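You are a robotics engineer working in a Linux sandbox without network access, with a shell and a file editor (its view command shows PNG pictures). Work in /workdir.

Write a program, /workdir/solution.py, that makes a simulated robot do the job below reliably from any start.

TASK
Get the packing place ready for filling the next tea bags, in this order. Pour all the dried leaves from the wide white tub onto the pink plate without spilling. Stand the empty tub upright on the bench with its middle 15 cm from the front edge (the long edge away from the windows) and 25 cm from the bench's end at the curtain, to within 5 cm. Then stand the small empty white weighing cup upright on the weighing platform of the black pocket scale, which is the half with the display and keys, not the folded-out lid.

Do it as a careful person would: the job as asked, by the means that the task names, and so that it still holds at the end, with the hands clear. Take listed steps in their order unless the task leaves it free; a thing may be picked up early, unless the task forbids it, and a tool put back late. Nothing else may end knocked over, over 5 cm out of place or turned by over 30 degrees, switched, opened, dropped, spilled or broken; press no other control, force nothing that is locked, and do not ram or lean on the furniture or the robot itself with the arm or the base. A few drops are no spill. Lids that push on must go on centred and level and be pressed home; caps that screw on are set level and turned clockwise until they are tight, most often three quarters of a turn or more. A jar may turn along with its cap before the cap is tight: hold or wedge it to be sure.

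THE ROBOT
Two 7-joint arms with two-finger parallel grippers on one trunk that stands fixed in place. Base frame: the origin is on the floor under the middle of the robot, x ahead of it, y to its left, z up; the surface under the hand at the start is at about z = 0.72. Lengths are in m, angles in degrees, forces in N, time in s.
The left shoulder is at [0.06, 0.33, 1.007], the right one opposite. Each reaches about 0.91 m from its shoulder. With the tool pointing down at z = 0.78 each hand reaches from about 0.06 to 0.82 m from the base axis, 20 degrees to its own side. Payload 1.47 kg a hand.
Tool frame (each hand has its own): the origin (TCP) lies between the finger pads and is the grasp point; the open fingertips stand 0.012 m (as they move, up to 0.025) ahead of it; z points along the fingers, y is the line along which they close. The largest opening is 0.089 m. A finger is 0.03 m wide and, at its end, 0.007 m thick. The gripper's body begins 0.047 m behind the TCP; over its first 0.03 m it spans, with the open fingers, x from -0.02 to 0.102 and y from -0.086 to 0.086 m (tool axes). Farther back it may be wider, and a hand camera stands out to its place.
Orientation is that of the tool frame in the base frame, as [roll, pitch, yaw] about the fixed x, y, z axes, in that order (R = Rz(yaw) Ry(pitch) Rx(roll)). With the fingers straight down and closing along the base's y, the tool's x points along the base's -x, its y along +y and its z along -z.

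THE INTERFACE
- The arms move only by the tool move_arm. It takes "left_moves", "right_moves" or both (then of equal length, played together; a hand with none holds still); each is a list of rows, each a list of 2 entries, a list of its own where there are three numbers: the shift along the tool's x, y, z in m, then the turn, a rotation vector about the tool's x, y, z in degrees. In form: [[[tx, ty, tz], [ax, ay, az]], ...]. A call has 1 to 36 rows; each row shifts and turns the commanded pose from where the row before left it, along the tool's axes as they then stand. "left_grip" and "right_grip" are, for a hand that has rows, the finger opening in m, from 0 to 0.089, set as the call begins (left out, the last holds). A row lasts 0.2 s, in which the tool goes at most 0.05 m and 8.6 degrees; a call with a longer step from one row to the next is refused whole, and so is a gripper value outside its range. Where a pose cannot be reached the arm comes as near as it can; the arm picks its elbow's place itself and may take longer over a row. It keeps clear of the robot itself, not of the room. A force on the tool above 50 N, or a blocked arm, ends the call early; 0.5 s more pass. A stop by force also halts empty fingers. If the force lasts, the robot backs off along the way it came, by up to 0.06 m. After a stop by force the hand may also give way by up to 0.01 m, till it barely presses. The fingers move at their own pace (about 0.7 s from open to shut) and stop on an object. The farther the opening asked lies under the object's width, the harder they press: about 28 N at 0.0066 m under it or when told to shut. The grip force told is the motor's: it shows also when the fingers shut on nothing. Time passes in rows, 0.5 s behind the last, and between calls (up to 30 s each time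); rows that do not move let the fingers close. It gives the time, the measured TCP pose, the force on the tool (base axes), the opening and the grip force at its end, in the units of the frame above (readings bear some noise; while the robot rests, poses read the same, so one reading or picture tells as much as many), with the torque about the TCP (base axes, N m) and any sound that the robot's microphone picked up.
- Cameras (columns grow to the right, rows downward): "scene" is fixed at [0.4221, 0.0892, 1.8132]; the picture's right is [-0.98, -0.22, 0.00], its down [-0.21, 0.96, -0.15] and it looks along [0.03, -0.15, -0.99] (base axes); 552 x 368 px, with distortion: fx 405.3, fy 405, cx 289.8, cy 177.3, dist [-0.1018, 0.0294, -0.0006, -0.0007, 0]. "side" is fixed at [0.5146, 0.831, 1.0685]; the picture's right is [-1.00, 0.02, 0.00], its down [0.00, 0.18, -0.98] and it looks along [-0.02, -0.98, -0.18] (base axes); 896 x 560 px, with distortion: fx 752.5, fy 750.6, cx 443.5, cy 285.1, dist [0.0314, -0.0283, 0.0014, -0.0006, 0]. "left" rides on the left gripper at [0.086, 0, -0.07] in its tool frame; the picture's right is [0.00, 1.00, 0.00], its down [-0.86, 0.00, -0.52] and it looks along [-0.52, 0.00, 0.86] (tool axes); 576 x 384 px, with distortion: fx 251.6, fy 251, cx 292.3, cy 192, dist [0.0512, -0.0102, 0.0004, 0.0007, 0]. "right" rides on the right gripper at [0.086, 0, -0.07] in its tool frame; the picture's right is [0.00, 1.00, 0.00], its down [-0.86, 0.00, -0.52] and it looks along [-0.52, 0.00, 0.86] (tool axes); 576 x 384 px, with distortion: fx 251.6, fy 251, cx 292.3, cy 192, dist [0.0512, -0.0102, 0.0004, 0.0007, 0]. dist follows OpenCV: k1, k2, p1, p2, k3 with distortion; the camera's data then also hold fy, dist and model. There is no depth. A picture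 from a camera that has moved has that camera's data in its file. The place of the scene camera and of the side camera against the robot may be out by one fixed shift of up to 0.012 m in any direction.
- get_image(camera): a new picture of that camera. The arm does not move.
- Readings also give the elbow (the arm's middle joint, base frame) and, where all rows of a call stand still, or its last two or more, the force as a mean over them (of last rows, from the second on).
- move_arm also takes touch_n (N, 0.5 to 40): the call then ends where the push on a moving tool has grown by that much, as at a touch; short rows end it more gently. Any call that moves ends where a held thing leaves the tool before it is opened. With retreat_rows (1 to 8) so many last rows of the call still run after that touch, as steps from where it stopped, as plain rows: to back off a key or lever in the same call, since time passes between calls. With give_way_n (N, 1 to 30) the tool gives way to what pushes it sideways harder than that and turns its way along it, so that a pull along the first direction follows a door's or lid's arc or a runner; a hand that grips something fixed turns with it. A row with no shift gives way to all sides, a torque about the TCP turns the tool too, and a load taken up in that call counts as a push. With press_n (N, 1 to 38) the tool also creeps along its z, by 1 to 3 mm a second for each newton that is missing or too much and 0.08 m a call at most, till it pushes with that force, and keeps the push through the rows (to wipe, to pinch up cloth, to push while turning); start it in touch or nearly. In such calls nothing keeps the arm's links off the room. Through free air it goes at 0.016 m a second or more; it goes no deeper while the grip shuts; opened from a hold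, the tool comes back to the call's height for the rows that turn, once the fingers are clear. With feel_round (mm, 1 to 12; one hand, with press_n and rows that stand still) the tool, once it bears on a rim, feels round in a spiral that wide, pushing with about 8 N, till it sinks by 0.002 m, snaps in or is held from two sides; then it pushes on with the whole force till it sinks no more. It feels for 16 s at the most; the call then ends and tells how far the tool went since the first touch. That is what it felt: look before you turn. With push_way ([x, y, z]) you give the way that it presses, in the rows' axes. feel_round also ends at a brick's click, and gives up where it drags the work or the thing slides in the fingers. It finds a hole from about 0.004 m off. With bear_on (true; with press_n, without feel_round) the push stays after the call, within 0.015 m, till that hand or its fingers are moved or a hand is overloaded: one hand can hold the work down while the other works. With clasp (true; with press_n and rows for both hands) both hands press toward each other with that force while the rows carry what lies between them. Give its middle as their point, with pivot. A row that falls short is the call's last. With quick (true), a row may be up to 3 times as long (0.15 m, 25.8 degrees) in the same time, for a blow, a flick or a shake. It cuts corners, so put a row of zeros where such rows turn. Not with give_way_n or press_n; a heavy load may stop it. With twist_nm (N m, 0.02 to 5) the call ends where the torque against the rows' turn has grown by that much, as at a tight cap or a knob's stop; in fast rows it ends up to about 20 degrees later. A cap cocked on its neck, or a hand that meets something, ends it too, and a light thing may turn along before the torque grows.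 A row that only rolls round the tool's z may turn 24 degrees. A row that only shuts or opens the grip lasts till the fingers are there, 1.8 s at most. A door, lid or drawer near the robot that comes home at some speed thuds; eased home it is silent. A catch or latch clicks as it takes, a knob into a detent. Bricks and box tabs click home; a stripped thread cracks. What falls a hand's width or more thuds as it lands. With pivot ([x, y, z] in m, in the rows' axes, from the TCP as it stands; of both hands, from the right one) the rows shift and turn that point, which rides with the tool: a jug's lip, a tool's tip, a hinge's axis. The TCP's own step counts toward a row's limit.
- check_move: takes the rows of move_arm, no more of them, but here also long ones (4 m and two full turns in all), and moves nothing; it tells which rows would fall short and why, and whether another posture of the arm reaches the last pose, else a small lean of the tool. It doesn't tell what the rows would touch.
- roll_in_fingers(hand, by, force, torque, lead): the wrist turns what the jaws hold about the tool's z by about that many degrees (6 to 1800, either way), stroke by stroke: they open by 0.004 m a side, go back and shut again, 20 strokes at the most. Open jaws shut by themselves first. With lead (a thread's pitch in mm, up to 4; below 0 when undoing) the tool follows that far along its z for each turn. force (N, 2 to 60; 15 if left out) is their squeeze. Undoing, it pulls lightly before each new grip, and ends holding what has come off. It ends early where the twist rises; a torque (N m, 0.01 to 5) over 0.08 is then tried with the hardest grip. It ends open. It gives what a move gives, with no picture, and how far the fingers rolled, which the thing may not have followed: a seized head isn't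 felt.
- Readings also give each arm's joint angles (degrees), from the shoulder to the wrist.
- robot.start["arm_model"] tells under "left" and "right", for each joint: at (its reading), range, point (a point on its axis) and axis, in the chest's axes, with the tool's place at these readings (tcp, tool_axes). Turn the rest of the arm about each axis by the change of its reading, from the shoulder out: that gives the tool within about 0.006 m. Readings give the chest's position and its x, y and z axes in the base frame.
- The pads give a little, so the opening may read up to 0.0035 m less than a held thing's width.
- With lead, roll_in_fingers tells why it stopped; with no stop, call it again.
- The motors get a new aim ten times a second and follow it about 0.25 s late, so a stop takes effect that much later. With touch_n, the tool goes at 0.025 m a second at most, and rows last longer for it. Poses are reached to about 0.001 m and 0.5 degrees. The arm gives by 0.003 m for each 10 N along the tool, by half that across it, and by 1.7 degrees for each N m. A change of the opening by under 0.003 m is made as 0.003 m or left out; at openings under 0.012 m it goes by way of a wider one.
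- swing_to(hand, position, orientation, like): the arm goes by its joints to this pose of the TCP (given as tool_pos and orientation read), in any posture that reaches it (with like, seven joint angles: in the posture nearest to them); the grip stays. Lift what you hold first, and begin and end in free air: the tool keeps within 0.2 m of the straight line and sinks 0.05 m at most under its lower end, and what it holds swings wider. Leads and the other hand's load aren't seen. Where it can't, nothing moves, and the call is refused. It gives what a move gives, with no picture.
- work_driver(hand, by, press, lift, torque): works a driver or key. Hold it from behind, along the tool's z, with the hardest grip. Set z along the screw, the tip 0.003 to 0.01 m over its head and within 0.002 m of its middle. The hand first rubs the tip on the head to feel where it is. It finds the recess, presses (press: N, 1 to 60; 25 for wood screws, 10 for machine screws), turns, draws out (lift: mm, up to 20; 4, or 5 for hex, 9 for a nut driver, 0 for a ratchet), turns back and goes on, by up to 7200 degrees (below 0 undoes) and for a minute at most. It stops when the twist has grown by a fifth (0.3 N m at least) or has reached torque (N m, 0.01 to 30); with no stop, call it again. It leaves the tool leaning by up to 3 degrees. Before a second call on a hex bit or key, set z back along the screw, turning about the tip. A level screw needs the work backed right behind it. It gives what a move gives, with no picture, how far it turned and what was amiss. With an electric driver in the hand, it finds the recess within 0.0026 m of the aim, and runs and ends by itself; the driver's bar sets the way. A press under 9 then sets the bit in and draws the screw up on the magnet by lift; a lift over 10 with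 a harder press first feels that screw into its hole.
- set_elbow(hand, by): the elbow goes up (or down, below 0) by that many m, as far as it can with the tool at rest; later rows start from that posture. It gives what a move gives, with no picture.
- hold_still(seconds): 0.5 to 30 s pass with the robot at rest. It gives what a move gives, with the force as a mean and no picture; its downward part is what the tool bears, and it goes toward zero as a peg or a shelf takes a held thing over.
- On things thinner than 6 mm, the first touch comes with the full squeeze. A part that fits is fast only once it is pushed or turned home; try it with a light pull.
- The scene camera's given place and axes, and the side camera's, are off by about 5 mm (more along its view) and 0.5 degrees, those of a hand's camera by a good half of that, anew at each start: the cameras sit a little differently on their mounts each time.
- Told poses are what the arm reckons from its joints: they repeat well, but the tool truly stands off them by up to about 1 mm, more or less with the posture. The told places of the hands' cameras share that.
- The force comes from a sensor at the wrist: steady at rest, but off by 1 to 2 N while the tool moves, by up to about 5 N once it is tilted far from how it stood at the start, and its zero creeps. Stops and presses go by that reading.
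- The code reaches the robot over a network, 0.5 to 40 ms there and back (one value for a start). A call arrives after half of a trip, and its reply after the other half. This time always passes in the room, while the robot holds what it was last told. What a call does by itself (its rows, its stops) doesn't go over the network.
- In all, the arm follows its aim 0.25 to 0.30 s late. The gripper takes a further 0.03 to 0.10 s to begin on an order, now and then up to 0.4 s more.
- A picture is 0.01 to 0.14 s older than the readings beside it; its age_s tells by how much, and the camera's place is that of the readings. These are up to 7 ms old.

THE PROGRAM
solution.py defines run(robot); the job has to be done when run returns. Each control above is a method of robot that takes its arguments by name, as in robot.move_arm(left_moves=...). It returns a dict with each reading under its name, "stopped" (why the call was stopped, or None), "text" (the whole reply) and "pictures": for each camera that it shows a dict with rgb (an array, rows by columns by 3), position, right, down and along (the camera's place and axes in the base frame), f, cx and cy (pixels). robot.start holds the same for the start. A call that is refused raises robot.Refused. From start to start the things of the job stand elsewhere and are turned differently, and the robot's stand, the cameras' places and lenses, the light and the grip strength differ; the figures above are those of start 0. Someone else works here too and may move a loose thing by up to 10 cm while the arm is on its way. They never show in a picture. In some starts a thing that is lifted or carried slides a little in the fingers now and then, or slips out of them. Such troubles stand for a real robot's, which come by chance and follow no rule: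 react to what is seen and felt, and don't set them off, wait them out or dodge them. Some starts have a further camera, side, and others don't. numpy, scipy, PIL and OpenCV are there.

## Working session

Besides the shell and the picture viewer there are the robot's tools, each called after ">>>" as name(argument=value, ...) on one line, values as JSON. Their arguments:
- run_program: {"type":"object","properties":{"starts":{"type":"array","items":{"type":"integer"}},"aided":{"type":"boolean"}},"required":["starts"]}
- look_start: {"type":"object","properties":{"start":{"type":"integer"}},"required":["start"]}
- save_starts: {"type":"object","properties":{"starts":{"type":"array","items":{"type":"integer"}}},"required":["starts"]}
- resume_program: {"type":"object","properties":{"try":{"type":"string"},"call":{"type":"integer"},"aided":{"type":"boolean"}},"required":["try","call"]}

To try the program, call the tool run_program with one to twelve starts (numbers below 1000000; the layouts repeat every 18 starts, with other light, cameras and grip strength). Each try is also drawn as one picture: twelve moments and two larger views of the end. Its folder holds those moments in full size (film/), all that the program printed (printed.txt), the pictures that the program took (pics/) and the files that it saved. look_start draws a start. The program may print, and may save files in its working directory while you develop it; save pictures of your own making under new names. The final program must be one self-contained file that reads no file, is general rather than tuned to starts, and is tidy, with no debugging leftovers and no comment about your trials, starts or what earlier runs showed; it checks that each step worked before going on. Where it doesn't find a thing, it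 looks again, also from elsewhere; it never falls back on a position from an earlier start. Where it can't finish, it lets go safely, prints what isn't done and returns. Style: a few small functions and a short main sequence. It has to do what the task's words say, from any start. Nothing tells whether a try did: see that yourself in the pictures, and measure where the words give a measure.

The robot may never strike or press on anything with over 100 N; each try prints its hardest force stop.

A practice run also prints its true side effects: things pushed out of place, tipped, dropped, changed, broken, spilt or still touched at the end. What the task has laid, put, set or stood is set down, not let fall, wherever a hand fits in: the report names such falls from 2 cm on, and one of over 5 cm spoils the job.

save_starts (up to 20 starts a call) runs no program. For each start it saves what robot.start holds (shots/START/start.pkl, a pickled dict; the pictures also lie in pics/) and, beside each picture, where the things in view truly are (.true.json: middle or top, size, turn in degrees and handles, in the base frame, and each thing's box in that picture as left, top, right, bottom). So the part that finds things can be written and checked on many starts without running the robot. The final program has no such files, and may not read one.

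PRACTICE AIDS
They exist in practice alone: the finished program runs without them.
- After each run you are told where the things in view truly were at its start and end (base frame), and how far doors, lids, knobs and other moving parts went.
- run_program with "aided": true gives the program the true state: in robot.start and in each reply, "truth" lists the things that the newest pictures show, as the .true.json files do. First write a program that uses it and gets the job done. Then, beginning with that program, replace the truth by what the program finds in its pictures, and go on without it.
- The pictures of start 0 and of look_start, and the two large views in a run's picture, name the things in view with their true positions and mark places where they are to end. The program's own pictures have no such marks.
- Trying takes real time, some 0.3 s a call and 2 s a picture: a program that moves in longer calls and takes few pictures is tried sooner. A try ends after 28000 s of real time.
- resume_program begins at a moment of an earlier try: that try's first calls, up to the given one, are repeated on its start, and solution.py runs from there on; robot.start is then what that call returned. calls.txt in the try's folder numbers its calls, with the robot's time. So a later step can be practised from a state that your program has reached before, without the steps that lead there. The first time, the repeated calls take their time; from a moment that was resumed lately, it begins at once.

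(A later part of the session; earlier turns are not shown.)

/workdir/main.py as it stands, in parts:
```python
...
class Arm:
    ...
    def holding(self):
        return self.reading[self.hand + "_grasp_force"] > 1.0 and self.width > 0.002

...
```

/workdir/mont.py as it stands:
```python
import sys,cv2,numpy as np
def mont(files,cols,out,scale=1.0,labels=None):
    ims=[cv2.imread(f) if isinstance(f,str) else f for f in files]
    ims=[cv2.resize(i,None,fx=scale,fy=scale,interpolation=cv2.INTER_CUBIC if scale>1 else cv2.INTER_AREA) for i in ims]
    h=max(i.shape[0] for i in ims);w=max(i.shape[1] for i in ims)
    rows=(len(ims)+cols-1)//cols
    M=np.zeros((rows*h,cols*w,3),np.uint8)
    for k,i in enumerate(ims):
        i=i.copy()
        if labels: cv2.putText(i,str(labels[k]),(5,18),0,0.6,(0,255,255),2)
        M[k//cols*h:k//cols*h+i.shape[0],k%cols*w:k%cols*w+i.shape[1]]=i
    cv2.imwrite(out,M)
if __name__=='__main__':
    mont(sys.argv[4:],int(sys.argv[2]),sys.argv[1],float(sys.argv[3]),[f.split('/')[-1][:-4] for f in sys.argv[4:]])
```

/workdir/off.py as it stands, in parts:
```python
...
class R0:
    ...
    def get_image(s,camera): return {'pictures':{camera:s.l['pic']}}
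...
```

View /workdir/v/a.png

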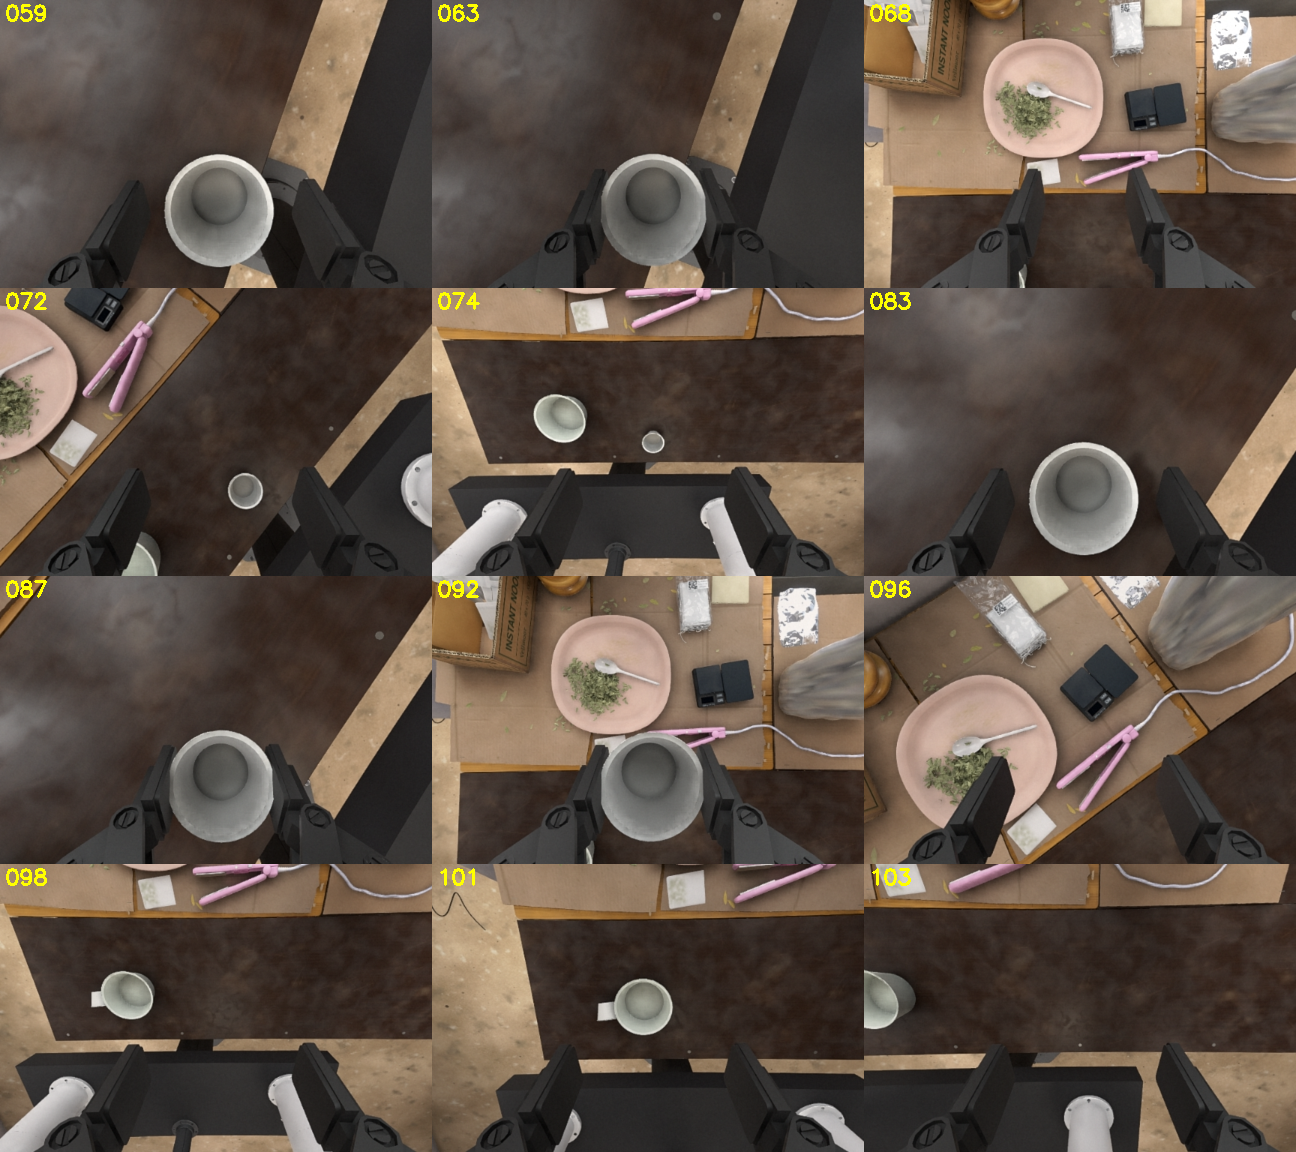

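```bash
cd /workdir && cat > solution.py <<'E'
def run(robot):
    r = robot.start
    print({k: r[k] for k in r if k.startswith('right') or k in ('time', 'stopped')})
    print(r['text'][:600])
    for w in (None, 0.054, 0.052, 0.050, 0.047):
        kw = {} if w is None else dict(right_grip=w)
        r = robot.move_arm(right_moves=[[[0, 0, 0], [0, 0, 0]]], **kw)
        print(w, r['right_gripper_width'], r['right_grasp_force'], r['stopped'])
        robot.get_image(camera='right')
E
grep -h "CUP_GRIP\|0\.05[0-9]" *.py | sort | uniq -c | sort -rn | head -20; ls
```

```text
      4 TUB = round_outline(0.059, 0.047, 0.056, WHITER)
      3 SCALE_END_FOR_END = frame([0.056, -0.026, 0], turn(UP, 180))
      3 PINCH = frame(0.0565 * PINCH_SIDE + 0.055 * UP, turn(POUR_AXIS, -15) @ aim(PINCH_BEARING + 90, 0))
      3 LIP = -0.059 * PINCH_SIDE + 0.056 * UP
      3 CUP_GRIP = 0.054  # A little under the rim's width: a light squeeze for a thin cup.
      3     return lift(arm, CUP, close_in(arm, CUP, foot, grasp_at), CUP_GRIP)
      3     box_outline((0.011, 0.024), (-0.053, -0.034), (0.012, 0.012), 2, LIGHTER),
      3     box_outline((-0.031, 0.087), (-0.056, 0.030), (0, 0.0135), 9, BLUER),
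      3     box_outline((-0.023, 0.003), (-0.050, -0.038), (0.012, 0.012), 2, -LIGHTER))))
      2     lip[2] = BENCH + np.interp(tilt, [20, 50, 70, 100, 110, 120, 130], [0.1, 0.08, 0.06, 0.055, 0.06, 0.08, 0.12])
      2     lip=-u*0.059+UP*0.056
      2     arm.squeeze(CUP_GRIP)
      1 for xy in [(0.398,-0.194),(0.302,-0.174),(0.368,-0.057),(0.392,-0.039),(0.476,0.033),(0.528,0.223),(0.398,-0.294),(0.302,-0.274),(0.49,-0.194),(0.323,0.35),(0.28,0.25)]:
      1 SCALE = joined(box_outline(-0.031, 0.087, -0.056, 0.030, 0.0135, 0, 9, BLUER),
      1     plate=at('plastic plate');lip=-u*0.059+UP*0.056
      1     for w in (None, 0.054, 0.052, 0.050, 0.047):
      1     G=frame(R,tub+u*0.0565+UP*0.055);hold=np.linalg.inv(frame(np.eye(3),tub))@G
      1     G=frame(R,tub+u*0.0565+UP*0.055)
      1     A.grip(0.051)
      1         tilt, [20, 50, 70, 100, 110, 120, 130], [0.1, 0.08, 0.06, 0.055, 0.06, 0.08, 0.12])
a0
a1
clear.py
devlib.py
drop.py
e1.py
e2.py
e3.py
harness.py
kin.py
main.py
main_v1.py
main_v2.py
mont.py
off.py
per.py
pics
reach.py
rep.py
rr.py
runs
shots
showlog.py
sim.py
simcup.py
simcup2.py
simcup3.py
simpour.py
solution.py
start0
summ.py
t1.py
t2.py
t3.py
t4.py
t5.out
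t5.py
t6.py
t7.py
t8.py
v
vis0.py
```

>>> resume_program(try="021_start2024", call=71)

```text
start 2024: the program ran to its end; ended at 116 s after 10 calls; force stops 0; side effects: weigh cup is still touched; picture: runs/022_start2024/film.png
truly, at the start (base frame, m): leaf tub middle [0.398, -0.194, 0.748], turned 46.0 degrees; plastic plate middle [0.765, 0.01, 0.734], turned -90.0 degrees; packing bench top [0.585, -0.31, 0.72], turned -90.0 degrees; weighing cup middle [0.254, -0.13, 0.738], turned 89.0 degrees; scale platform top [0.752, -0.205, 0.74], turned -82.0 degrees; unsealed tea bag middle [0.599, 0.013, 0.725], its own corners [[0.621, 0.053, 0.726], [0.567, 0.046, 0.726], [0.577, -0.024, 0.725], [0.631, -0.016, 0.725]], 100% lying open; dried leaf middle [0.586, -0.062, 0.724], turned 8.0 degrees; leaf sack middle [0.727, -0.457, 0.908], turned -90.0 degrees; crimping iron switch middle [0.639, -0.181, 0.747], slid to 0.007 (shut 0.0, open 0.007); dried leaf middle [0.574, -0.074, 0.724], turned 45.0 degrees; crimping iron jaw middle [0.601, -0.143, 0.735], turned to 16.0 degrees (shut 16.0, open 0.0); dried leaf middle [0.645, 0.248, 0.724], turned 15.0 degrees; mini crimping iron middle [0.632, -0.162, 0.735], turned 93.0 degrees; scale power key middle [0.706, -0.229, 0.737], slid to -0.0 (shut 0.0, open 0.002); scale tare key middle [0.717, -0.228, 0.737], slid to -0.0 (shut 0.0, open 0.002); dried leaf middle [0.721, 0.254, 0.724], turned -28.0 degrees
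truly, at the end (base frame, m): leaf tub middle [0.379, 0.099, 0.748], turned 107.0 degrees; plastic plate middle [0.765, 0.01, 0.734], turned -90.0 degrees; packing bench top [0.585, -0.31, 0.72], turned -90.0 degrees; weighing cup middle [0.665, -0.145, 0.781], turned 130.0 degrees; scale platform top [0.752, -0.205, 0.74], turned -82.0 degrees; crimping iron switch middle [0.639, -0.181, 0.747], slid to 0.007 (shut 0.0, open 0.007); mini crimping iron middle [0.632, -0.162, 0.735], turned 93.0 degrees; crimping iron jaw middle [0.601, -0.143, 0.735], turned to 16.0 degrees (shut 16.0, open 0.0); scale power key middle [0.706, -0.229, 0.737], slid to -0.0 (shut 0.0, open 0.002); scale tare key middle [0.717, -0.228, 0.737], slid to -0.0 (shut 0.0, open 0.002); pocket scale middle [0.739, -0.205, 0.732], turned -82.0 degrees; dried leaf middle [0.574, -0.074, 0.724], turned 45.0 degrees; dried leaf middle [0.586, -0.062, 0.724], turned 8.0 degrees; scale lid middle [0.748, -0.265, 0.739], turned to 180.0 degrees (shut 0.0, open 180.0); dry stalk middle [0.747, -0.291, 0.724], turned -90.0 degrees; unsealed tea bag middle [0.599, 0.013, 0.725], its own corners [[0.621, 0.053, 0.726], [0.567, 0.046, 0.726], [0.577, -0.024, 0.725], [0.631, -0.016, 0.725]], 100% lying open
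truly, parts that move: crimping iron switch slides from 0 (shut) to 7 (open) mm: 7 at the start, 7 to 7 on the way, 7 at the end; crimping iron jaw turns from 16 (shut) to 0 (open) degrees: 16 at the start, 16 to 16 on the way, 16 at the end; scale power key slides from 0 (shut) to 2 (open) mm: -0 at the start, -0 to -0 on the way, -0 at the end; scale tare key slides from 0 (shut) to 2 (open) mm: -0 at the start, -0 to -0 on the way, -0 at the end; scale lid turns from 0 (shut) to 180 (open) degrees: 180 at the start, 180 to 180 on the way, 180 at the end
{'stopped': None, 'time': 110.9, 'right_tool_pos': [0.6616, -0.1444, 0.7955], 'right_orientation': [-180.0, -34.7, -35.3], 'right_wrist_force': [-0.1, -0.3, 0.1], 'right_wrist_torque': [0.03, -0.01, 0.04], 'right_gripper_width': 0.0549, 'right_grasp_force': 2.0, 'right_joint angles': [16.4, 36.0, 8.4, 102.4, -61.7, 39.0, 106.6], 'right_elbow': [0.2629, -0.2619, 1.2131], "right joints allow a turn about the tool's z of": [70.0, -280.0]}
time: 110.9
left_tool_pos: [0.3996, 0.4596, 1.0503]
left_orientation: [-179.9, -20.1, -0.1]
left_wrist_force: [0.0, -0.6, -0.1]
left_wrist_torque: [0.1, 0.0, 0.03]
left_gripper_width: 0.0347
left_grasp_force: 0.0
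left_joint angles: [-25.1, -37.6, -0.3, 142.3, 9.7, 57.3, -29.4]
left_elbow: [-0.0638, 0.272, 1.271]
right_tool_pos: [0.6616, -0.1444, 0.7955]
right_orientation: [-180.0, -34.7, -35.3]
right_wrist_force: [-0.1, -0.3, 0.1]
right_wrist_torque: [0.03, -0.01, 0.04]
right_gripper_width: 0.0549
right_grasp_force: 2.0
right_joint angles: [16.4, 36.0, 8.4, 102.4, -61.7, 39.0, 106.6]
right_elb
None 0.0549 1.4 None
0.054 0.0549 1.8 None
0.052 0.0539 6.1 None
0.05 0.0536 9.5 None
0.047 0.0527 14.7 None
```

```bash
cd /workdir && python3 - <<'E'
import glob,re
for d in sorted(glob.glob('runs/01[3-8]*/out.txt')):
    s=''
    for l in open(d):
        m=re.search(r' r p\[.*?\].* w([\d.]+) g([\d.-]+) (.*)',l)
        if m and ('squeeze' in l or 'lift>go' in l or 'stand_cup>go' in l or 'set_down>go' in l and float(m[1])<0.07 or 'let_go>go' in l):
            s+=(' |%s:'%m[1][3:] if 'squeeze' in l else ' ')+m[2]+('L' if 'left the' in m[3] else '')
        if 'TROUBLE' in l: s+=' <%s>'%l.split("('")[-1][:22]
    print(d[5:-8],s)
E
grep -n "grip(0.051)" -B8 -A12 *.py | cut -c1-200 | head -60
```

```text
013_start100  4.1 3.5 3.2 3.9 3.2
013_start101  2.6 <the held thing slipped>
013_start102  4.8 4.7 4.4 4.6 4.6
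013_start103  2.0 1.9 2.6 2.2 2.4
013_start104  2.8 <the held thing slipped>
013_start105  2.5 2.2 2.1 2.5 2.2
013_start106  4.3 4.2 4.7 4.1 4.8
013_start107  <the thing to be picked>
013_start108  2.2 2.3 3.2 2.5 2.0
013_start109  2.3 2.3 2.5 2.2 2.2
013_start110  4.1 3.7 4.0 4.2 4.9
013_start111  2.4 2.0 2.8 2.6 2.2
015_start10  4.4 4.6 4.8 4.3 5.0
015_start100  5.1 4.3 4.5 4.3 4.7
015_start101  2.4 2.6 2.8 2.5 2.0
015_start104  3.0 2.9 1.9 1.8 2.0 <the cup does not stand> <the cup was not found'> <the cup was not found'> <the cup was not found'> <the cup was not found'>
015_start107  4.4 4.7 4.1 4.1 4.2
015_start2  5.3 5.4 5.1 4.8 4.8
015_start5  4.0 4.0 3.7 3.5 1.7L <stopped in row 9 (righ> 2.8 2.0 2.6 2.3 2.4 2.0 2.4
016_start200  6.3 6.6 6.2 6.3 5.6
016_start201  2.8 1.8 2.7 2.4 2.0
016_start202  <the held thing slipped> 2.5 2.5 2.4 3.0 2.9
016_start203  5.8 6.0 6.1 6.3 6.3
016_start204  4.8 3.9 4.7 4.6 4.4
016_start205  4.4 4.8 4.6 4.5 4.7
016_start206  <the left arm fell shor> <the left arm fell shor> <the left arm fell shor> <the left arm fell shor> <the left arm fell shor>
016_start207  3.5 3.0 4.0 3.7 2.9
016_start208  5.9 5.8 5.1 5.5 4.8
016_start209  4.0 2.8 2.8 2.3 1.5
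016_start210  <the held thing slipped> 2.6 3.7 2.4L <stopped in row 7 (righ> 2.2 2.7 2.3 2.3 2.4 2.3 2.3
016_start211  2.5 2.1 2.1 2.5 2.2
017_start206  3.2 3.9 3.4 2.9 4.0
017_start212  2.8 0.0L <the held thing slipped> <the cup was not found'> <the cup was not found'> <the cup was not found'> <the cup was not found'>
017_start213  4.0 3.9 3.8 3.9 4.1
017_start214  2.1 2.4 2.7 2.3 2.0
017_start215  6.5 0.0L <the held thing slipped> <the cup was not found'> <the cup was not found'> <the cup was not found'> <the cup was not found'>
017_start216  2.9 2.4 3.3 2.4 2.6
017_start217  3.7 4.1 4.2 3.4 4.1
017_start224  4.7 4.7 4.8 5.2 5.3
018_start212  |551:2.4 2.5 2.1 2.2 2.9 1.8
018_start215  |56:4.7 4.6 6.3 5.4 5.7 5.2
e2.py-72-        cup=at('weighing cup');cup[2]=0.72
e2.py-73-        for a in range(0,150,10):
e2.py-74-            G=cuppose(cup,a,beta)
e2.py-75-            if reach(G)>0.30:break
e2.py-76-        print('cup az',a,reach(G))
e2.py-77-        (sw(A,shifted(G,UP*0.1)) if k==0 else A.go(shifted(G,UP*0.1)));snap(robot,A,'hover cup')
e2.py-78-        if np.linalg.norm((at('weighing cup')-cup)[:2])<0.003:break
e2.py-79-    A.go(G,step=0.02);snap(robot,A,'at cup')
e2.py:80:    A.grip(0.051)
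e2.py-81-    A.go(shifted(G,UP*0.05),step=0.015);snap(robot,A,'cup lifted')
e2.py-82-    A.go(frame(aim(0,beta),[0.55,-0.17,0.81]),step=0.03);snap(robot,A,'cup mid')
e2.py-83-    P,_,paz=placing([beta])
e2.py-84-    A.go(shifted(P,UP*0.04-0.11*heading(paz)),step=0.03);snap(robot,A,'before scale')
e2.py-85-    P,_,paz=placing([beta])
e2.py-86-    A.go(shifted(P,UP*0.03),shifted(P,UP*0.008),step=0.02);snap(robot,A,'above scale')
e2.py-87-    A.go(shifted(P,-UP*0.006),step=0.002,touch_n=2);snap(robot,A,'down','side')
e2.py-88-    A.grip(0.075);A.go(shifted(A.pose(),UP*0.05-0.03*P[:3,2]),step=0.015);snap(robot,A,'left cup')
e2.py-89-    A.go(frame(aim(0,35),[0.6,-0.17,1.0]));snap(robot,A,'end')
e2.py-90-def sw(arm,T):
e2.py-91-    sgn=-1 if arm.hand=='left' else 1
e2.py-92-    w=T[:3,3]-0.247*T[:3,2]-0.076*T[:3,0]-[0.06,-0.33*sgn,0]
```

```bash
cd /workdir && ls runs/022_start2024/pics && python3 mont.py v/a.png 3 0.75 $(ls runs/022_start2024/pics/*_right.png | tail -6)
```

```text
092_right.json
092_right.png
094_right.json
094_right.png
096_right.json
096_right.png
098_right.json
098_right.png
100_right.json
100_right.png
```

View /workdir/v/a.png

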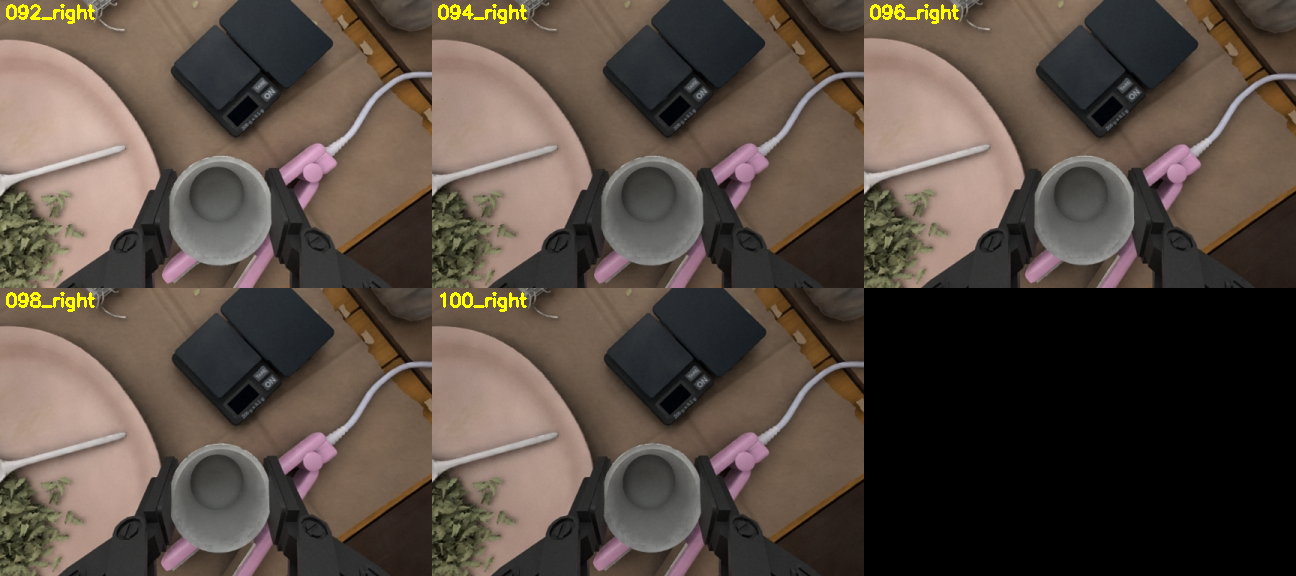

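```bash
cd /workdir && python3 - <<'E'
import glob,re,numpy as np
free=[];tub=[]
for d in sorted(glob.glob('runs/0*/out.txt')):
    for l in open(d):
        m=re.search(r' ([lr]) p\[.*?\].* w([\d.]+) g([\d.-]+) (.*)',l)
        if not m: continue
        w,g=float(m[2]),float(m[3])
        if w>0.065 or (m[1]=='l' and w>0.02): free.append(g)
        elif m[1]=='l': tub.append((w,g))
free=np.array(free);print(len(free),np.percentile(free,[50,90,99,99.9,100]))
tub=np.array(tub);print(len(tub),np.percentile(tub,[0,1,5,50,95,100],axis=0))
print(tub[tub[:,0]<0.003])
E
sed -i 's/^CUP_GRIP = 0.054 .*/CUP_GRIP = 0.051  # A little under the rim'"'"'s width: a gentle squeeze for a thin cup./; s/_grasp_force"\] > 1.0/_grasp_force"] > 2.0/' main.py; diff main_v2.py main.py | grep -n "CUP_GRIP\|grasp_force"; cat main.py harness.py > solution.py
```

```text
1471 [0.1 0.1 0.2 0.3 0.3]
545 [[0.0000e+00 1.9000e+00]
 [0.0000e+00 1.9432e+01]
 [5.2200e-03 2.2300e+01]
 [7.3000e-03 2.7000e+01]
 [8.7000e-03 2.8200e+01]
 [8.9000e-03 2.8800e+01]]
[[ 0.  21.8]
 [ 0.  23. ]
 [ 0.  22.4]
 [ 0.  23.1]
 [ 0.  22.6]
 [ 0.  18.1]
 [ 0.  18.2]
 [ 0.  17.8]
 [ 0.  18.1]
 [ 0.  17.3]]
6:<         return self.reading[self.hand + "_grasp_force"] > 1.0 and self.width > 0.002
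8:>         return self.reading[self.hand + "_grasp_force"] > 2.0 and self.width > 0.002
31:< CUP_GRIP = 0.054  # A little under the rim's width: a light squeeze for a thin cup.
33:> CUP_GRIP = 0.051  # A little under the rim's width: a gentle squeeze for a thin cup.
```

>>> run_program(starts=[2024,2021,212,215,225,210,5,202], aided=true)

```text
start 2024: the program ran to its end; ended at 155 s after 92 calls; force stops 0; side effects: none; picture: runs/023_start2024/film.png
truly, at the start (base frame, m): leaf tub middle [0.398, -0.194, 0.748], turned 46.0 degrees; plastic plate middle [0.765, 0.01, 0.734], turned -90.0 degrees; packing bench top [0.585, -0.31, 0.72], turned -90.0 degrees; weighing cup middle [0.254, -0.13, 0.738], turned 89.0 degrees; scale platform top [0.752, -0.205, 0.74], turned -82.0 degrees; unsealed tea bag middle [0.599, 0.013, 0.725], its own corners [[0.621, 0.053, 0.726], [0.567, 0.046, 0.726], [0.577, -0.024, 0.725], [0.631, -0.016, 0.725]], 100% lying open; dried leaf middle [0.586, -0.062, 0.724], turned 8.0 degrees; leaf sack middle [0.727, -0.457, 0.908], turned -90.0 degrees; crimping iron switch middle [0.639, -0.181, 0.747], slid to 0.007 (shut 0.0, open 0.007); dried leaf middle [0.574, -0.074, 0.724], turned 45.0 degrees; crimping iron jaw middle [0.601, -0.143, 0.735], turned to 16.0 degrees (shut 16.0, open 0.0); dried leaf middle [0.645, 0.248, 0.724], turned 15.0 degrees; mini crimping iron middle [0.632, -0.162, 0.735], turned 93.0 degrees; scale power key middle [0.706, -0.229, 0.737], slid to -0.0 (shut 0.0, open 0.002); scale tare key middle [0.717, -0.228, 0.737], slid to -0.0 (shut 0.0, open 0.002); dried leaf middle [0.721, 0.254, 0.724], turned -28.0 degrees
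truly, at the end (base frame, m): leaf tub middle [0.38, 0.099, 0.748], turned 111.0 degrees; plastic plate middle [0.765, 0.01, 0.734], turned -90.0 degrees; packing bench top [0.585, -0.31, 0.72], turned -90.0 degrees; weighing cup middle [0.752, -0.205, 0.758], turned 2.0 degrees; scale platform top [0.752, -0.205, 0.74], turned -82.0 degrees; scale tare key middle [0.717, -0.228, 0.737], slid to -0.0 (shut 0.0, open 0.002); scale power key middle [0.706, -0.229, 0.737], slid to -0.0 (shut 0.0, open 0.002); pocket scale middle [0.739, -0.205, 0.732], turned -82.0 degrees; scale lid middle [0.748, -0.265, 0.739], turned to 180.0 degrees (shut 0.0, open 180.0); crimping iron switch middle [0.639, -0.181, 0.747], slid to 0.007 (shut 0.0, open 0.007); mini crimping iron middle [0.632, -0.162, 0.735], turned 93.0 degrees; dried leaf middle [0.822, -0.229, 0.724], turned -60.0 degrees; dry stalk middle [0.747, -0.291, 0.724], turned -90.0 degrees; dried leaf middle [0.739, -0.309, 0.724], turned 10.0 degrees; crimping iron jaw middle [0.601, -0.143, 0.735], turned to 16.0 degrees (shut 16.0, open 0.0); plastic spoon middle [0.769, -0.025, 0.73], turned 71.0 degrees
truly, parts that move: crimping iron switch slides from 0 (shut) to 7 (open) mm: 7 at the start, 7 to 7 on the way, 7 at the end; crimping iron jaw turns from 16 (shut) to 0 (open) degrees: 16 at the start, 16 to 16 on the way, 16 at the end; scale power key slides from 0 (shut) to 2 (open) mm: -0 at the start, -0 to -0 on the way, -0 at the end; scale tare key slides from 0 (shut) to 2 (open) mm: -0 at the start, -0 to -0 on the way, -0 at the end; scale lid turns from 0 (shut) to 180 (open) degrees: 180 at the start, 180 to 180 on the way, 180 at the end

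start 2021: the program ran to its end; ended at 92 s after 60 calls; force stops 0; side effects: none; picture: runs/023_start2021/film.png
truly, at the start (base frame, m): leaf tub middle [0.528, 0.223, 0.748], turned 20.0 degrees; plastic plate middle [0.815, 0.06, 0.734], turned -90.0 degrees; packing bench top [0.635, -0.26, 0.72], turned -90.0 degrees; weighing cup middle [0.578, -0.059, 0.738], turned 180.0 degrees; scale platform top [0.857, -0.236, 0.74], turned 106.0 degrees; crimping iron jaw middle [0.651, -0.093, 0.735], turned to 16.0 degrees (shut 16.0, open 0.0); dried leaf middle [0.624, -0.024, 0.724], turned 45.0 degrees; dried leaf middle [0.636, -0.012, 0.724], turned 8.0 degrees; mini crimping iron middle [0.682, -0.112, 0.735], turned 93.0 degrees; unsealed tea bag middle [0.649, 0.063, 0.725], its own corners [[0.671, 0.103, 0.726], [0.617, 0.096, 0.726], [0.627, 0.026, 0.725], [0.681, 0.034, 0.725]], 100% lying open
truly, at the end (base frame, m): leaf tub middle [0.434, 0.149, 0.748], turned 17.0 degrees; plastic plate middle [0.815, 0.06, 0.734], turned -90.0 degrees; packing bench top [0.635, -0.26, 0.72], turned -90.0 degrees; weighing cup middle [0.856, -0.234, 0.758], turned -174.0 degrees; scale platform top [0.857, -0.236, 0.74], turned 106.0 degrees; scale lid middle [0.853, -0.176, 0.739], turned to 180.0 degrees (shut 0.0, open 180.0); scale tare key middle [0.888, -0.209, 0.737], slid to -0.0 (shut 0.0, open 0.002); pocket scale middle [0.87, -0.234, 0.732], turned 106.0 degrees; dry stalk middle [0.797, -0.241, 0.724], turned -90.0 degrees; scale power key middle [0.899, -0.206, 0.737], slid to -0.0 (shut 0.0, open 0.002); dried leaf middle [0.789, -0.259, 0.724], turned 10.0 degrees; leaf sack middle [0.777, -0.407, 0.908],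 turned -90.0 degrees; mini crimping iron middle [0.682, -0.112, 0.735], turned 93.0 degrees; empty plastic bag middle [0.938, -0.35, 0.73], its own corners [[0.882, -0.316, 0.728], [0.897, -0.393, 0.729], [0.997, -0.384, 0.732], [0.966, -0.307, 0.73]], 95% lying open; filter bag pack middle [1.009, -0.12, 0.739], turned -85.0 degrees; dried leaf middle [0.968, -0.072, 0.724], turned -125.0 degrees
truly, parts that move: crimping iron jaw turns from 16 (shut) to 0 (open) degrees: 16 at the start, 16 to 16 on the way, 16 at the end; crimping iron switch slides from 0 (shut) to 7 (open) mm: 7 at the start, 7 to 7 on the way, 7 at the end; scale lid turns from 0 (shut) to 180 (open) degrees: 180 at the start, 180 to 180 on the way, 180 at the end; scale tare key slides from 0 (shut) to 2 (open) mm: -0 at the start, -0 to -0 on the way, -0 at the end; scale power key slides from 0 (shut) to 2 (open) mm: -0 at the start, -0 to -0 on the way, -0 at the end

start 212: the program ran to its end; ended at 95 s after 60 calls; force stops 0; side effects: none; picture: runs/023_start212/film.png
truly, at the start (base frame, m): leaf tub middle [0.519, 0.209, 0.748], turned -36.0 degrees; plastic plate middle [0.815, 0.01, 0.734], turned -90.0 degrees; packing bench top [0.635, -0.31, 0.72], turned -90.0 degrees; weighing cup middle [0.493, -0.409, 0.738], turned 13.0 degrees; scale platform top [0.79, -0.208, 0.74], turned -100.0 degrees; crimping iron jaw middle [0.651, -0.143, 0.735], turned to 16.0 degrees (shut 16.0, open 0.0); dried leaf middle [0.624, -0.074, 0.724], turned 45.0 degrees; dried leaf middle [0.636, -0.062, 0.724], turned 8.0 degrees; mini crimping iron middle [0.682, -0.162, 0.735], turned 93.0 degrees
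truly, at the end (base frame, m): leaf tub middle [0.434, 0.097, 0.748], turned -41.0 degrees; plastic plate middle [0.815, 0.01, 0.734], turned -90.0 degrees; packing bench top [0.635, -0.31, 0.72], turned -90.0 degrees; weighing cup middle [0.79, -0.208, 0.758], turned 42.0 degrees; scale platform top [0.79, -0.208, 0.74], turned -100.0 degrees; scale tare key middle [0.75, -0.217, 0.737], slid to -0.0 (shut 0.0, open 0.002); scale power key middle [0.739, -0.215, 0.737], slid to -0.0 (shut 0.0, open 0.002); pocket scale middle [0.777, -0.203, 0.732], turned -100.0 degrees; crimping iron switch middle [0.689, -0.181, 0.747], slid to 0.007 (shut 0.0, open 0.007); scale lid middle [0.766, -0.263, 0.739], turned to 180.0 degrees (shut 0.0, open 180.0); mini crimping iron middle [0.682, -0.162, 0.735], turned 93.0 degrees; dried leaf middle [0.872, -0.229, 0.724], turned -60.0 degrees; crimping iron jaw middle [0.651, -0.143, 0.735], turned to 16.0 degrees (shut 16.0, open 0.0); dried leaf middle [0.789, -0.309, 0.724], turned 10.0 degrees; dried leaf middle [0.636, -0.062, 0.724], turned 8.0 degrees; dried leaf middle [0.624, -0.074, 0.724], turned 45.0 degrees
truly, parts that move: crimping iron jaw turns from 16 (shut) to 0 (open) degrees: 16 at the start, 16 to 16 on the way, 16 at the end; crimping iron switch slides from 0 (shut) to 7 (open) mm: 7 at the start, 7 to 7 on the way, 7 at the end; scale power key slides from 0 (shut) to 2 (open) mm: -0 at the start, -0 to -0 on the way, -0 at the end; scale tare key slides from 0 (shut) to 2 (open) mm: -0 at the start, -0 to -0 on the way, -0 at the end; scale lid turns from 0 (shut) to 180 (open) degrees: 180 at the start, 180 to 180 on the way, 180 at the end

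start 215: the program ran to its end; ended at 111 s after 77 calls; force stops 0; side effects: none; picture: runs/023_start215/film.png
truly, at the start (base frame, m): leaf tub middle [0.358, 0.028, 0.748], turned -154.0 degrees; plastic plate middle [0.815, 0.01, 0.734], turned -90.0 degrees; packing bench top [0.635, -0.31, 0.72], turned -90.0 degrees; weighing cup middle [0.546, -0.276, 0.738], turned 50.0 degrees; scale platform top [0.782, -0.186, 0.74], turned -28.0 degrees; leaf sack middle [0.777, -0.457, 0.908], turned -90.0 degrees; crimping iron jaw middle [0.651, -0.143, 0.735], turned to 16.0 degrees (shut 16.0, open 0.0); mini crimping iron middle [0.682, -0.162, 0.735], turned 93.0 degrees; scale power key middle [0.774, -0.237, 0.737], slid to -0.0 (shut 0.0, open 0.002); scale tare key middle [0.779, -0.227, 0.737], slid to -0.0 (shut 0.0, open 0.002); pocket scale middle [0.774, -0.197, 0.732], turned -28.0 degrees; dried leaf middle [0.624, -0.074, 0.724], turned 45.0 degrees; dried leaf middle [0.636, -0.062, 0.724], turned 8.0 degrees; scale lid middle [0.828, -0.225, 0.739], turned to 180.0 degrees (shut 0.0, open 180.0); crimping iron cord middle [0.703, -0.59, 0.729]; unsealed tea bag middle [0.649, 0.013, 0.725], its own corners [[0.671, 0.053, 0.726], [0.617, 0.046, 0.726], [0.627, -0.023, 0.725], [0.681, -0.016, 0.725]], 100% lying open
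truly, at the end (base frame, m): leaf tub middle [0.436, 0.1, 0.748], turned -162.0 degrees; plastic plate middle [0.815, 0.01, 0.734], turned -90.0 degrees; packing bench top [0.635, -0.31, 0.72], turned -90.0 degrees; weighing cup middle [0.784, -0.186, 0.758], turned 49.0 degrees; scale platform top [0.782, -0.186, 0.74], turned -28.0 degrees; crimping iron switch middle [0.689, -0.181, 0.747], slid to 0.007 (shut 0.0, open 0.007); pocket scale middle [0.774, -0.197, 0.732], turned -28.0 degrees; scale tare key middle [0.779, -0.227, 0.737], slid to -0.0 (shut 0.0, open 0.002); scale power key middle [0.774, -0.237, 0.737], slid to -0.0 (shut 0.0, open 0.002); mini crimping iron middle [0.682, -0.162, 0.735], turned 93.0 degrees; scale lid middle [0.828, -0.225, 0.739], turned to 180.0 degrees (shut 0.0, open 180.0); crimping iron jaw middle [0.651, -0.143, 0.735], turned to 16.0 degrees (shut 16.0, open 0.0); dry stalk middle [0.797, -0.291, 0.724], turned -90.0 degrees; dried leaf middle [0.872, -0.229, 0.724], turned -60.0 degrees; dried leaf middle [0.789, -0.309, 0.724], turned 10.0 degrees; dried leaf middle [0.636, -0.062, 0.724], turned 8.0 degrees
truly, parts that move: crimping iron jaw turns from 16 (shut) to 0 (open) degrees: 16 at the start, 16 to 16 on the way, 16 at the end; scale power key slides from 0 (shut) to 2 (open) mm: -0 at the start, -0 to -0 on the way, -0 at the end; scale tare key slides from 0 (shut) to 2 (open) mm: -0 at the start, -0 to -0 on the way, -0 at the end; scale lid turns from 0 (shut) to 180 (open) degrees: 180 at the start, 180 to 180 on the way, 180 at the end; crimping iron switch slides from 0 (shut) to 7 (open) mm: 7 at the start, 7 to 7 on the way, 7 at the end

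start 225: the program ran to its end; ended at 123 s after 80 calls; force stops 0; side effects: none; picture: runs/023_start225/film.png
truly, at the start (base frame, m): leaf tub middle [0.323, 0.252, 0.748], turned 59.0 degrees; plastic plate middle [0.765, 0.11, 0.734], turned -90.0 degrees; packing bench top [0.585, -0.21, 0.72], turned -90.0 degrees; weighing cup middle [0.329, -0.334, 0.738], turned 141.0 degrees; scale platform top [0.727, -0.07, 0.74], turned -96.0 degrees; crimping iron jaw middle [0.601, -0.043, 0.735], turned to 16.0 degrees (shut 16.0, open 0.0); mini crimping iron middle [0.632, -0.062, 0.735], turned 93.0 degrees; dried leaf middle [0.574, 0.026, 0.724], turned 45.0 degrees; scale power key middle [0.676, -0.082, 0.737], slid to -0.0 (shut 0.0, open 0.002); dried leaf middle [0.586, 0.038, 0.724], turned 8.0 degrees; scale tare key middle [0.687, -0.083, 0.737], slid to -0.0 (shut 0.0, open 0.002); scale lid middle [0.708, -0.127, 0.739], turned to 180.0 degrees (shut 0.0, open 180.0); leaf sack middle [0.727, -0.357, 0.908], turned -90.0 degrees; unsealed tea bag middle [0.599, 0.113, 0.725], its own corners [[0.621, 0.153, 0.726], [0.567, 0.146, 0.726], [0.577, 0.077, 0.725], [0.631, 0.084, 0.725]], 100% lying open; pocket scale middle [0.714, -0.067, 0.732], turned -96.0 degrees; dried leaf middle [0.645, 0.348, 0.724], turned 15.0 degrees
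truly, at the end (base frame, m): leaf tub middle [0.388, 0.196, 0.748], turned 51.0 degrees; plastic plate middle [0.765, 0.11, 0.734], turned -90.0 degrees; packing bench top [0.585, -0.21, 0.72], turned -90.0 degrees; weighing cup middle [0.726, -0.071, 0.758], turned 141.0 degrees; scale platform top [0.727, -0.07, 0.74], turned -96.0 degrees; scale tare key middle [0.687, -0.083, 0.737], slid to -0.0 (shut 0.0, open 0.002); scale power key middle [0.676, -0.082, 0.737], slid to -0.0 (shut 0.0, open 0.002); crimping iron switch middle [0.639, -0.081, 0.747], slid to 0.007 (shut 0.0, open 0.007); pocket scale middle [0.714, -0.067, 0.732], turned -96.0 degrees; scale lid middle [0.708, -0.127, 0.739], turned to 180.0 degrees (shut 0.0, open 180.0); mini crimping iron middle [0.632, -0.062, 0.735], turned 93.0 degrees; crimping iron jaw middle [0.601, -0.043, 0.735], turned to 16.0 degrees (shut 16.0, open 0.0); dried leaf middle [0.822, -0.129, 0.724], turned -60.0 degrees; dry stalk middle [0.747, -0.191, 0.724], turned -90.0 degrees; dried leaf middle [0.586, 0.038, 0.724], turned 8.0 degrees; plastic spoon middle [0.769, 0.076, 0.73], turned 71.0 degrees
truly, parts that move: crimping iron jaw turns from 16 (shut) to 0 (open) degrees: 16 at the start, 16 to 16 on the way, 16 at the end; scale power key slides from 0 (shut) to 2 (open) mm: -0 at the start, -0 to -0 on the way, -0 at the end; scale tare key slides from 0 (shut) to 2 (open) mm: -0 at the start, -0 to -0 on the way, -0 at the end; scale lid turns from 0 (shut) to 180 (open) degrees: 180 at the start, 180 to 180 on the way, 180 at the end; crimping iron switch slides from 0 (shut) to 7 (open) mm: 7 at the start, 7 to 7 on the way, 7 at the end

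start 210: the program ran to its end; ended at 112 s after 81 calls; force stops 0; side effects: none; picture: runs/023_start210/film.png
truly, at the start (base frame, m): leaf tub middle [0.506, 0.291, 0.748], turned 0.0 degrees; plastic plate middle [0.765, 0.11, 0.734], turned -90.0 degrees; packing bench top [0.585, -0.21, 0.72], turned -90.0 degrees; weighing cup middle [0.533, 0.025, 0.738], turned -86.0 degrees; scale platform top [0.747, -0.108, 0.74], turned -72.0 degrees; crimping iron jaw middle [0.601, -0.043, 0.735], turned to 16.0 degrees (shut 16.0, open 0.0); unsealed tea bag middle [0.599, 0.113, 0.725], its own corners [[0.621, 0.153, 0.726], [0.567, 0.146, 0.726], [0.577, 0.076, 0.725], [0.631, 0.084, 0.725]], 100% lying open; mini crimping iron middle [0.632, -0.062, 0.735], turned 93.0 degrees
truly, at the end (base frame, m): leaf tub middle [0.382, 0.199, 0.748], turned -31.0 degrees; plastic plate middle [0.765, 0.11, 0.734], turned -90.0 degrees; packing bench top [0.585, -0.21, 0.72], turned -90.0 degrees; weighing cup middle [0.748, -0.109, 0.758], turned -85.0 degrees; scale platform top [0.747, -0.108, 0.74], turned -72.0 degrees; scale tare key middle [0.716, -0.136, 0.737], slid to -0.0 (shut 0.0, open 0.002); pocket scale middle [0.734, -0.11, 0.732], turned -72.0 degrees; scale power key middle [0.706, -0.139, 0.737], slid to -0.0 (shut 0.0, open 0.002); crimping iron switch middle [0.639, -0.081, 0.747], slid to 0.007 (shut 0.0, open 0.007); scale lid middle [0.752, -0.168, 0.739], turned to 180.0 degrees (shut 0.0, open 180.0); mini crimping iron middle [0.632, -0.062, 0.735], turned 93.0 degrees; dried leaf middle [0.822, -0.129, 0.724], turned -60.0 degrees; crimping iron jaw middle [0.601, -0.043, 0.735], turned to 16.0 degrees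 (shut 16.0, open 0.0); plastic spoon middle [0.769, 0.075, 0.73], turned 71.0 degrees; dried leaf middle [0.586, 0.038, 0.724], turned 8.0 degrees; leaf sack middle [0.727, -0.357, 0.908], turned -90.0 degrees
truly, parts that move: crimping iron jaw turns from 16 (shut) to 0 (open) degrees: 16 at the start, 16 to 16 on the way, 16 at the end; scale power key slides from 0 (shut) to 2 (open) mm: -0 at the start, -0 to -0 on the way, -0 at the end; scale tare key slides from 0 (shut) to 2 (open) mm: -0 at the start, -0 to -0 on the way, -0 at the end; scale lid turns from 0 (shut) to 180 (open) degrees: 180 at the start, 180 to 180 on the way, 180 at the end; crimping iron switch slides from 0 (shut) to 7 (open) mm: 7 at the start, 7 to 7 on the way, 7 at the end

start 5: the program ran to its end; ended at 138 s after 94 calls; force stops 0; side effects: none; picture: runs/023_start5/film.png
truly, at the start (base frame, m): leaf tub middle [0.528, 0.223, 0.748], turned 20.0 degrees; plastic plate middle [0.815, 0.06, 0.734], turned -90.0 degrees; packing bench top [0.635, -0.26, 0.72], turned -90.0 degrees; weighing cup middle [0.578, -0.059, 0.738], turned 180.0 degrees; scale platform top [0.857, -0.236, 0.74], turned 106.0 degrees; crimping iron jaw middle [0.651, -0.093, 0.735], turned to 16.0 degrees (shut 16.0, open 0.0); unsealed tea bag middle [0.649, 0.063, 0.725], its own corners [[0.671, 0.103, 0.726], [0.617, 0.096, 0.726], [0.627, 0.026, 0.725], [0.681, 0.034, 0.725]], 100% lying open; dried leaf middle [0.624, -0.024, 0.724], turned 45.0 degrees; dried leaf middle [0.636, -0.012, 0.724], turned 8.0 degrees; mini crimping iron middle [0.682, -0.112, 0.735], turned 93.0 degrees
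truly, at the end (base frame, m): leaf tub middle [0.436, 0.142, 0.748], turned 22.0 degrees; plastic plate middle [0.815, 0.06, 0.734], turned -90.0 degrees; packing bench top [0.635, -0.26, 0.72], turned -90.0 degrees; weighing cup middle [0.856, -0.235, 0.758], turned 180.0 degrees; scale platform top [0.857, -0.236, 0.74], turned 106.0 degrees; scale lid middle [0.853, -0.176, 0.739], turned to 180.0 degrees (shut 0.0, open 180.0); scale tare key middle [0.888, -0.209, 0.737], slid to -0.0 (shut 0.0, open 0.002); pocket scale middle [0.87, -0.234, 0.732], turned 106.0 degrees; dry stalk middle [0.797, -0.241, 0.724], turned -90.0 degrees; scale power key middle [0.899, -0.206, 0.737], slid to -0.0 (shut 0.0, open 0.002); dried leaf middle [0.789, -0.259, 0.724], turned 10.0 degrees; leaf sack middle [0.777, -0.407, 0.908], turned -90.0 degrees; mini crimping iron middle [0.682, -0.112, 0.735], turned 93.0 degrees; empty plastic bag middle [0.938, -0.35, 0.73], its own corners [[0.882, -0.316, 0.728], [0.897, -0.393, 0.729], [0.997, -0.384, 0.732], [0.966, -0.307, 0.73]], 95% lying open; filter bag pack middle [1.009, -0.12, 0.739], turned -85.0 degrees; dried leaf middle [0.968, -0.072, 0.724], turned -125.0 degrees
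truly, parts that move: crimping iron jaw turns from 16 (shut) to 0 (open) degrees: 16 at the start, 16 to 16 on the way, 16 at the end; scale lid turns from 0 (shut) to 180 (open) degrees: 180 at the start, 180 to 180 on the way, 180 at the end; crimping iron switch slides from 0 (shut) to 7 (open) mm: 7 at the start, 7 to 7 on the way, 7 at the end; scale tare key slides from 0 (shut) to 2 (open) mm: -0 at the start, -0 to -0 on the way, -0 at the end; scale power key slides from 0 (shut) to 2 (open) mm: -0 at the start, -0 to -0 on the way, -0 at the end

start 202: the program ran to its end; ended at 91 s after 60 calls; force stops 0; side effects: none; picture: runs/023_start202/film.png
truly, at the start (base frame, m): leaf tub middle [0.49, 0.267, 0.748], turned 136.0 degrees; plastic plate middle [0.765, 0.06, 0.734], turned -90.0 degrees; packing bench top [0.585, -0.26, 0.72], turned -90.0 degrees; weighing cup middle [0.46, -0.094, 0.738], turned -139.0 degrees; scale platform top [0.77, -0.144, 0.74], turned -4.0 degrees; unsealed tea bag middle [0.599, 0.063, 0.725], its own corners [[0.621, 0.103, 0.726], [0.567, 0.096, 0.726], [0.577, 0.026, 0.725], [0.631, 0.034, 0.725]], 100% lying open; dried leaf middle [0.586, -0.012, 0.724], turned 8.0 degrees; dried leaf middle [0.574, -0.024, 0.724], turned 45.0 degrees; crimping iron jaw middle [0.601, -0.093, 0.735], turned to 16.0 degrees (shut 16.0, open 0.0); crimping iron switch middle [0.639, -0.131, 0.747], slid to 0.007 (shut 0.0, open 0.007); dried leaf middle [0.721, 0.304, 0.724], turned -28.0 degrees; mini crimping iron middle [0.632, -0.112, 0.735], turned 93.0 degrees
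truly, at the end (base frame, m): leaf tub middle [0.381, 0.148, 0.748], turned 137.0 degrees; plastic plate middle [0.765, 0.06, 0.734], turned -90.0 degrees; packing bench top [0.585, -0.26, 0.72], turned -90.0 degrees; weighing cup middle [0.769, -0.144, 0.758], turned -139.0 degrees; scale platform top [0.77, -0.144, 0.74], turned -4.0 degrees; pocket scale middle [0.767, -0.157, 0.732], turned -4.0 degrees; scale tare key middle [0.784, -0.183, 0.737], slid to -0.0 (shut 0.0, open 0.002); scale power key middle [0.784, -0.194, 0.737], slid to -0.0 (shut 0.0, open 0.002); scale lid middle [0.828, -0.161, 0.739], turned to 180.0 degrees (shut 0.0, open 180.0); crimping iron switch middle [0.639, -0.131, 0.747], slid to 0.007 (shut 0.0, open 0.007); mini crimping iron middle [0.632, -0.112, 0.735], turned 93.0 degrees; dry stalk middle [0.747, -0.241, 0.724], turned -90.0 degrees; dried leaf middle [0.739, -0.259, 0.724], turned 10.0 degrees; crimping iron jaw middle [0.601, -0.093, 0.735], turned to 16.0 degrees (shut 16.0, open 0.0); plastic spoon middle [0.769, 0.025, 0.73], turned 71.0 degrees; dried leaf middle [0.918, -0.072, 0.724], turned -125.0 degrees
truly, parts that move: crimping iron jaw turns from 16 (shut) to 0 (open) degrees: 16 at the start, 16 to 16 on the way, 16 at the end; crimping iron switch slides from 0 (shut) to 7 (open) mm: 7 at the start, 7 to 7 on the way, 7 at the end; scale tare key slides from 0 (shut) to 2 (open) mm: -0 at the start, -0 to -0 on the way, -0 at the end; scale power key slides from 0 (shut) to 2 (open) mm: -0 at the start, -0 to -0 on the way, -0 at the end; scale lid turns from 0 (shut) to 180 (open) degrees: 180 at the start, 180 to 180 on the way, 180 at the end
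```

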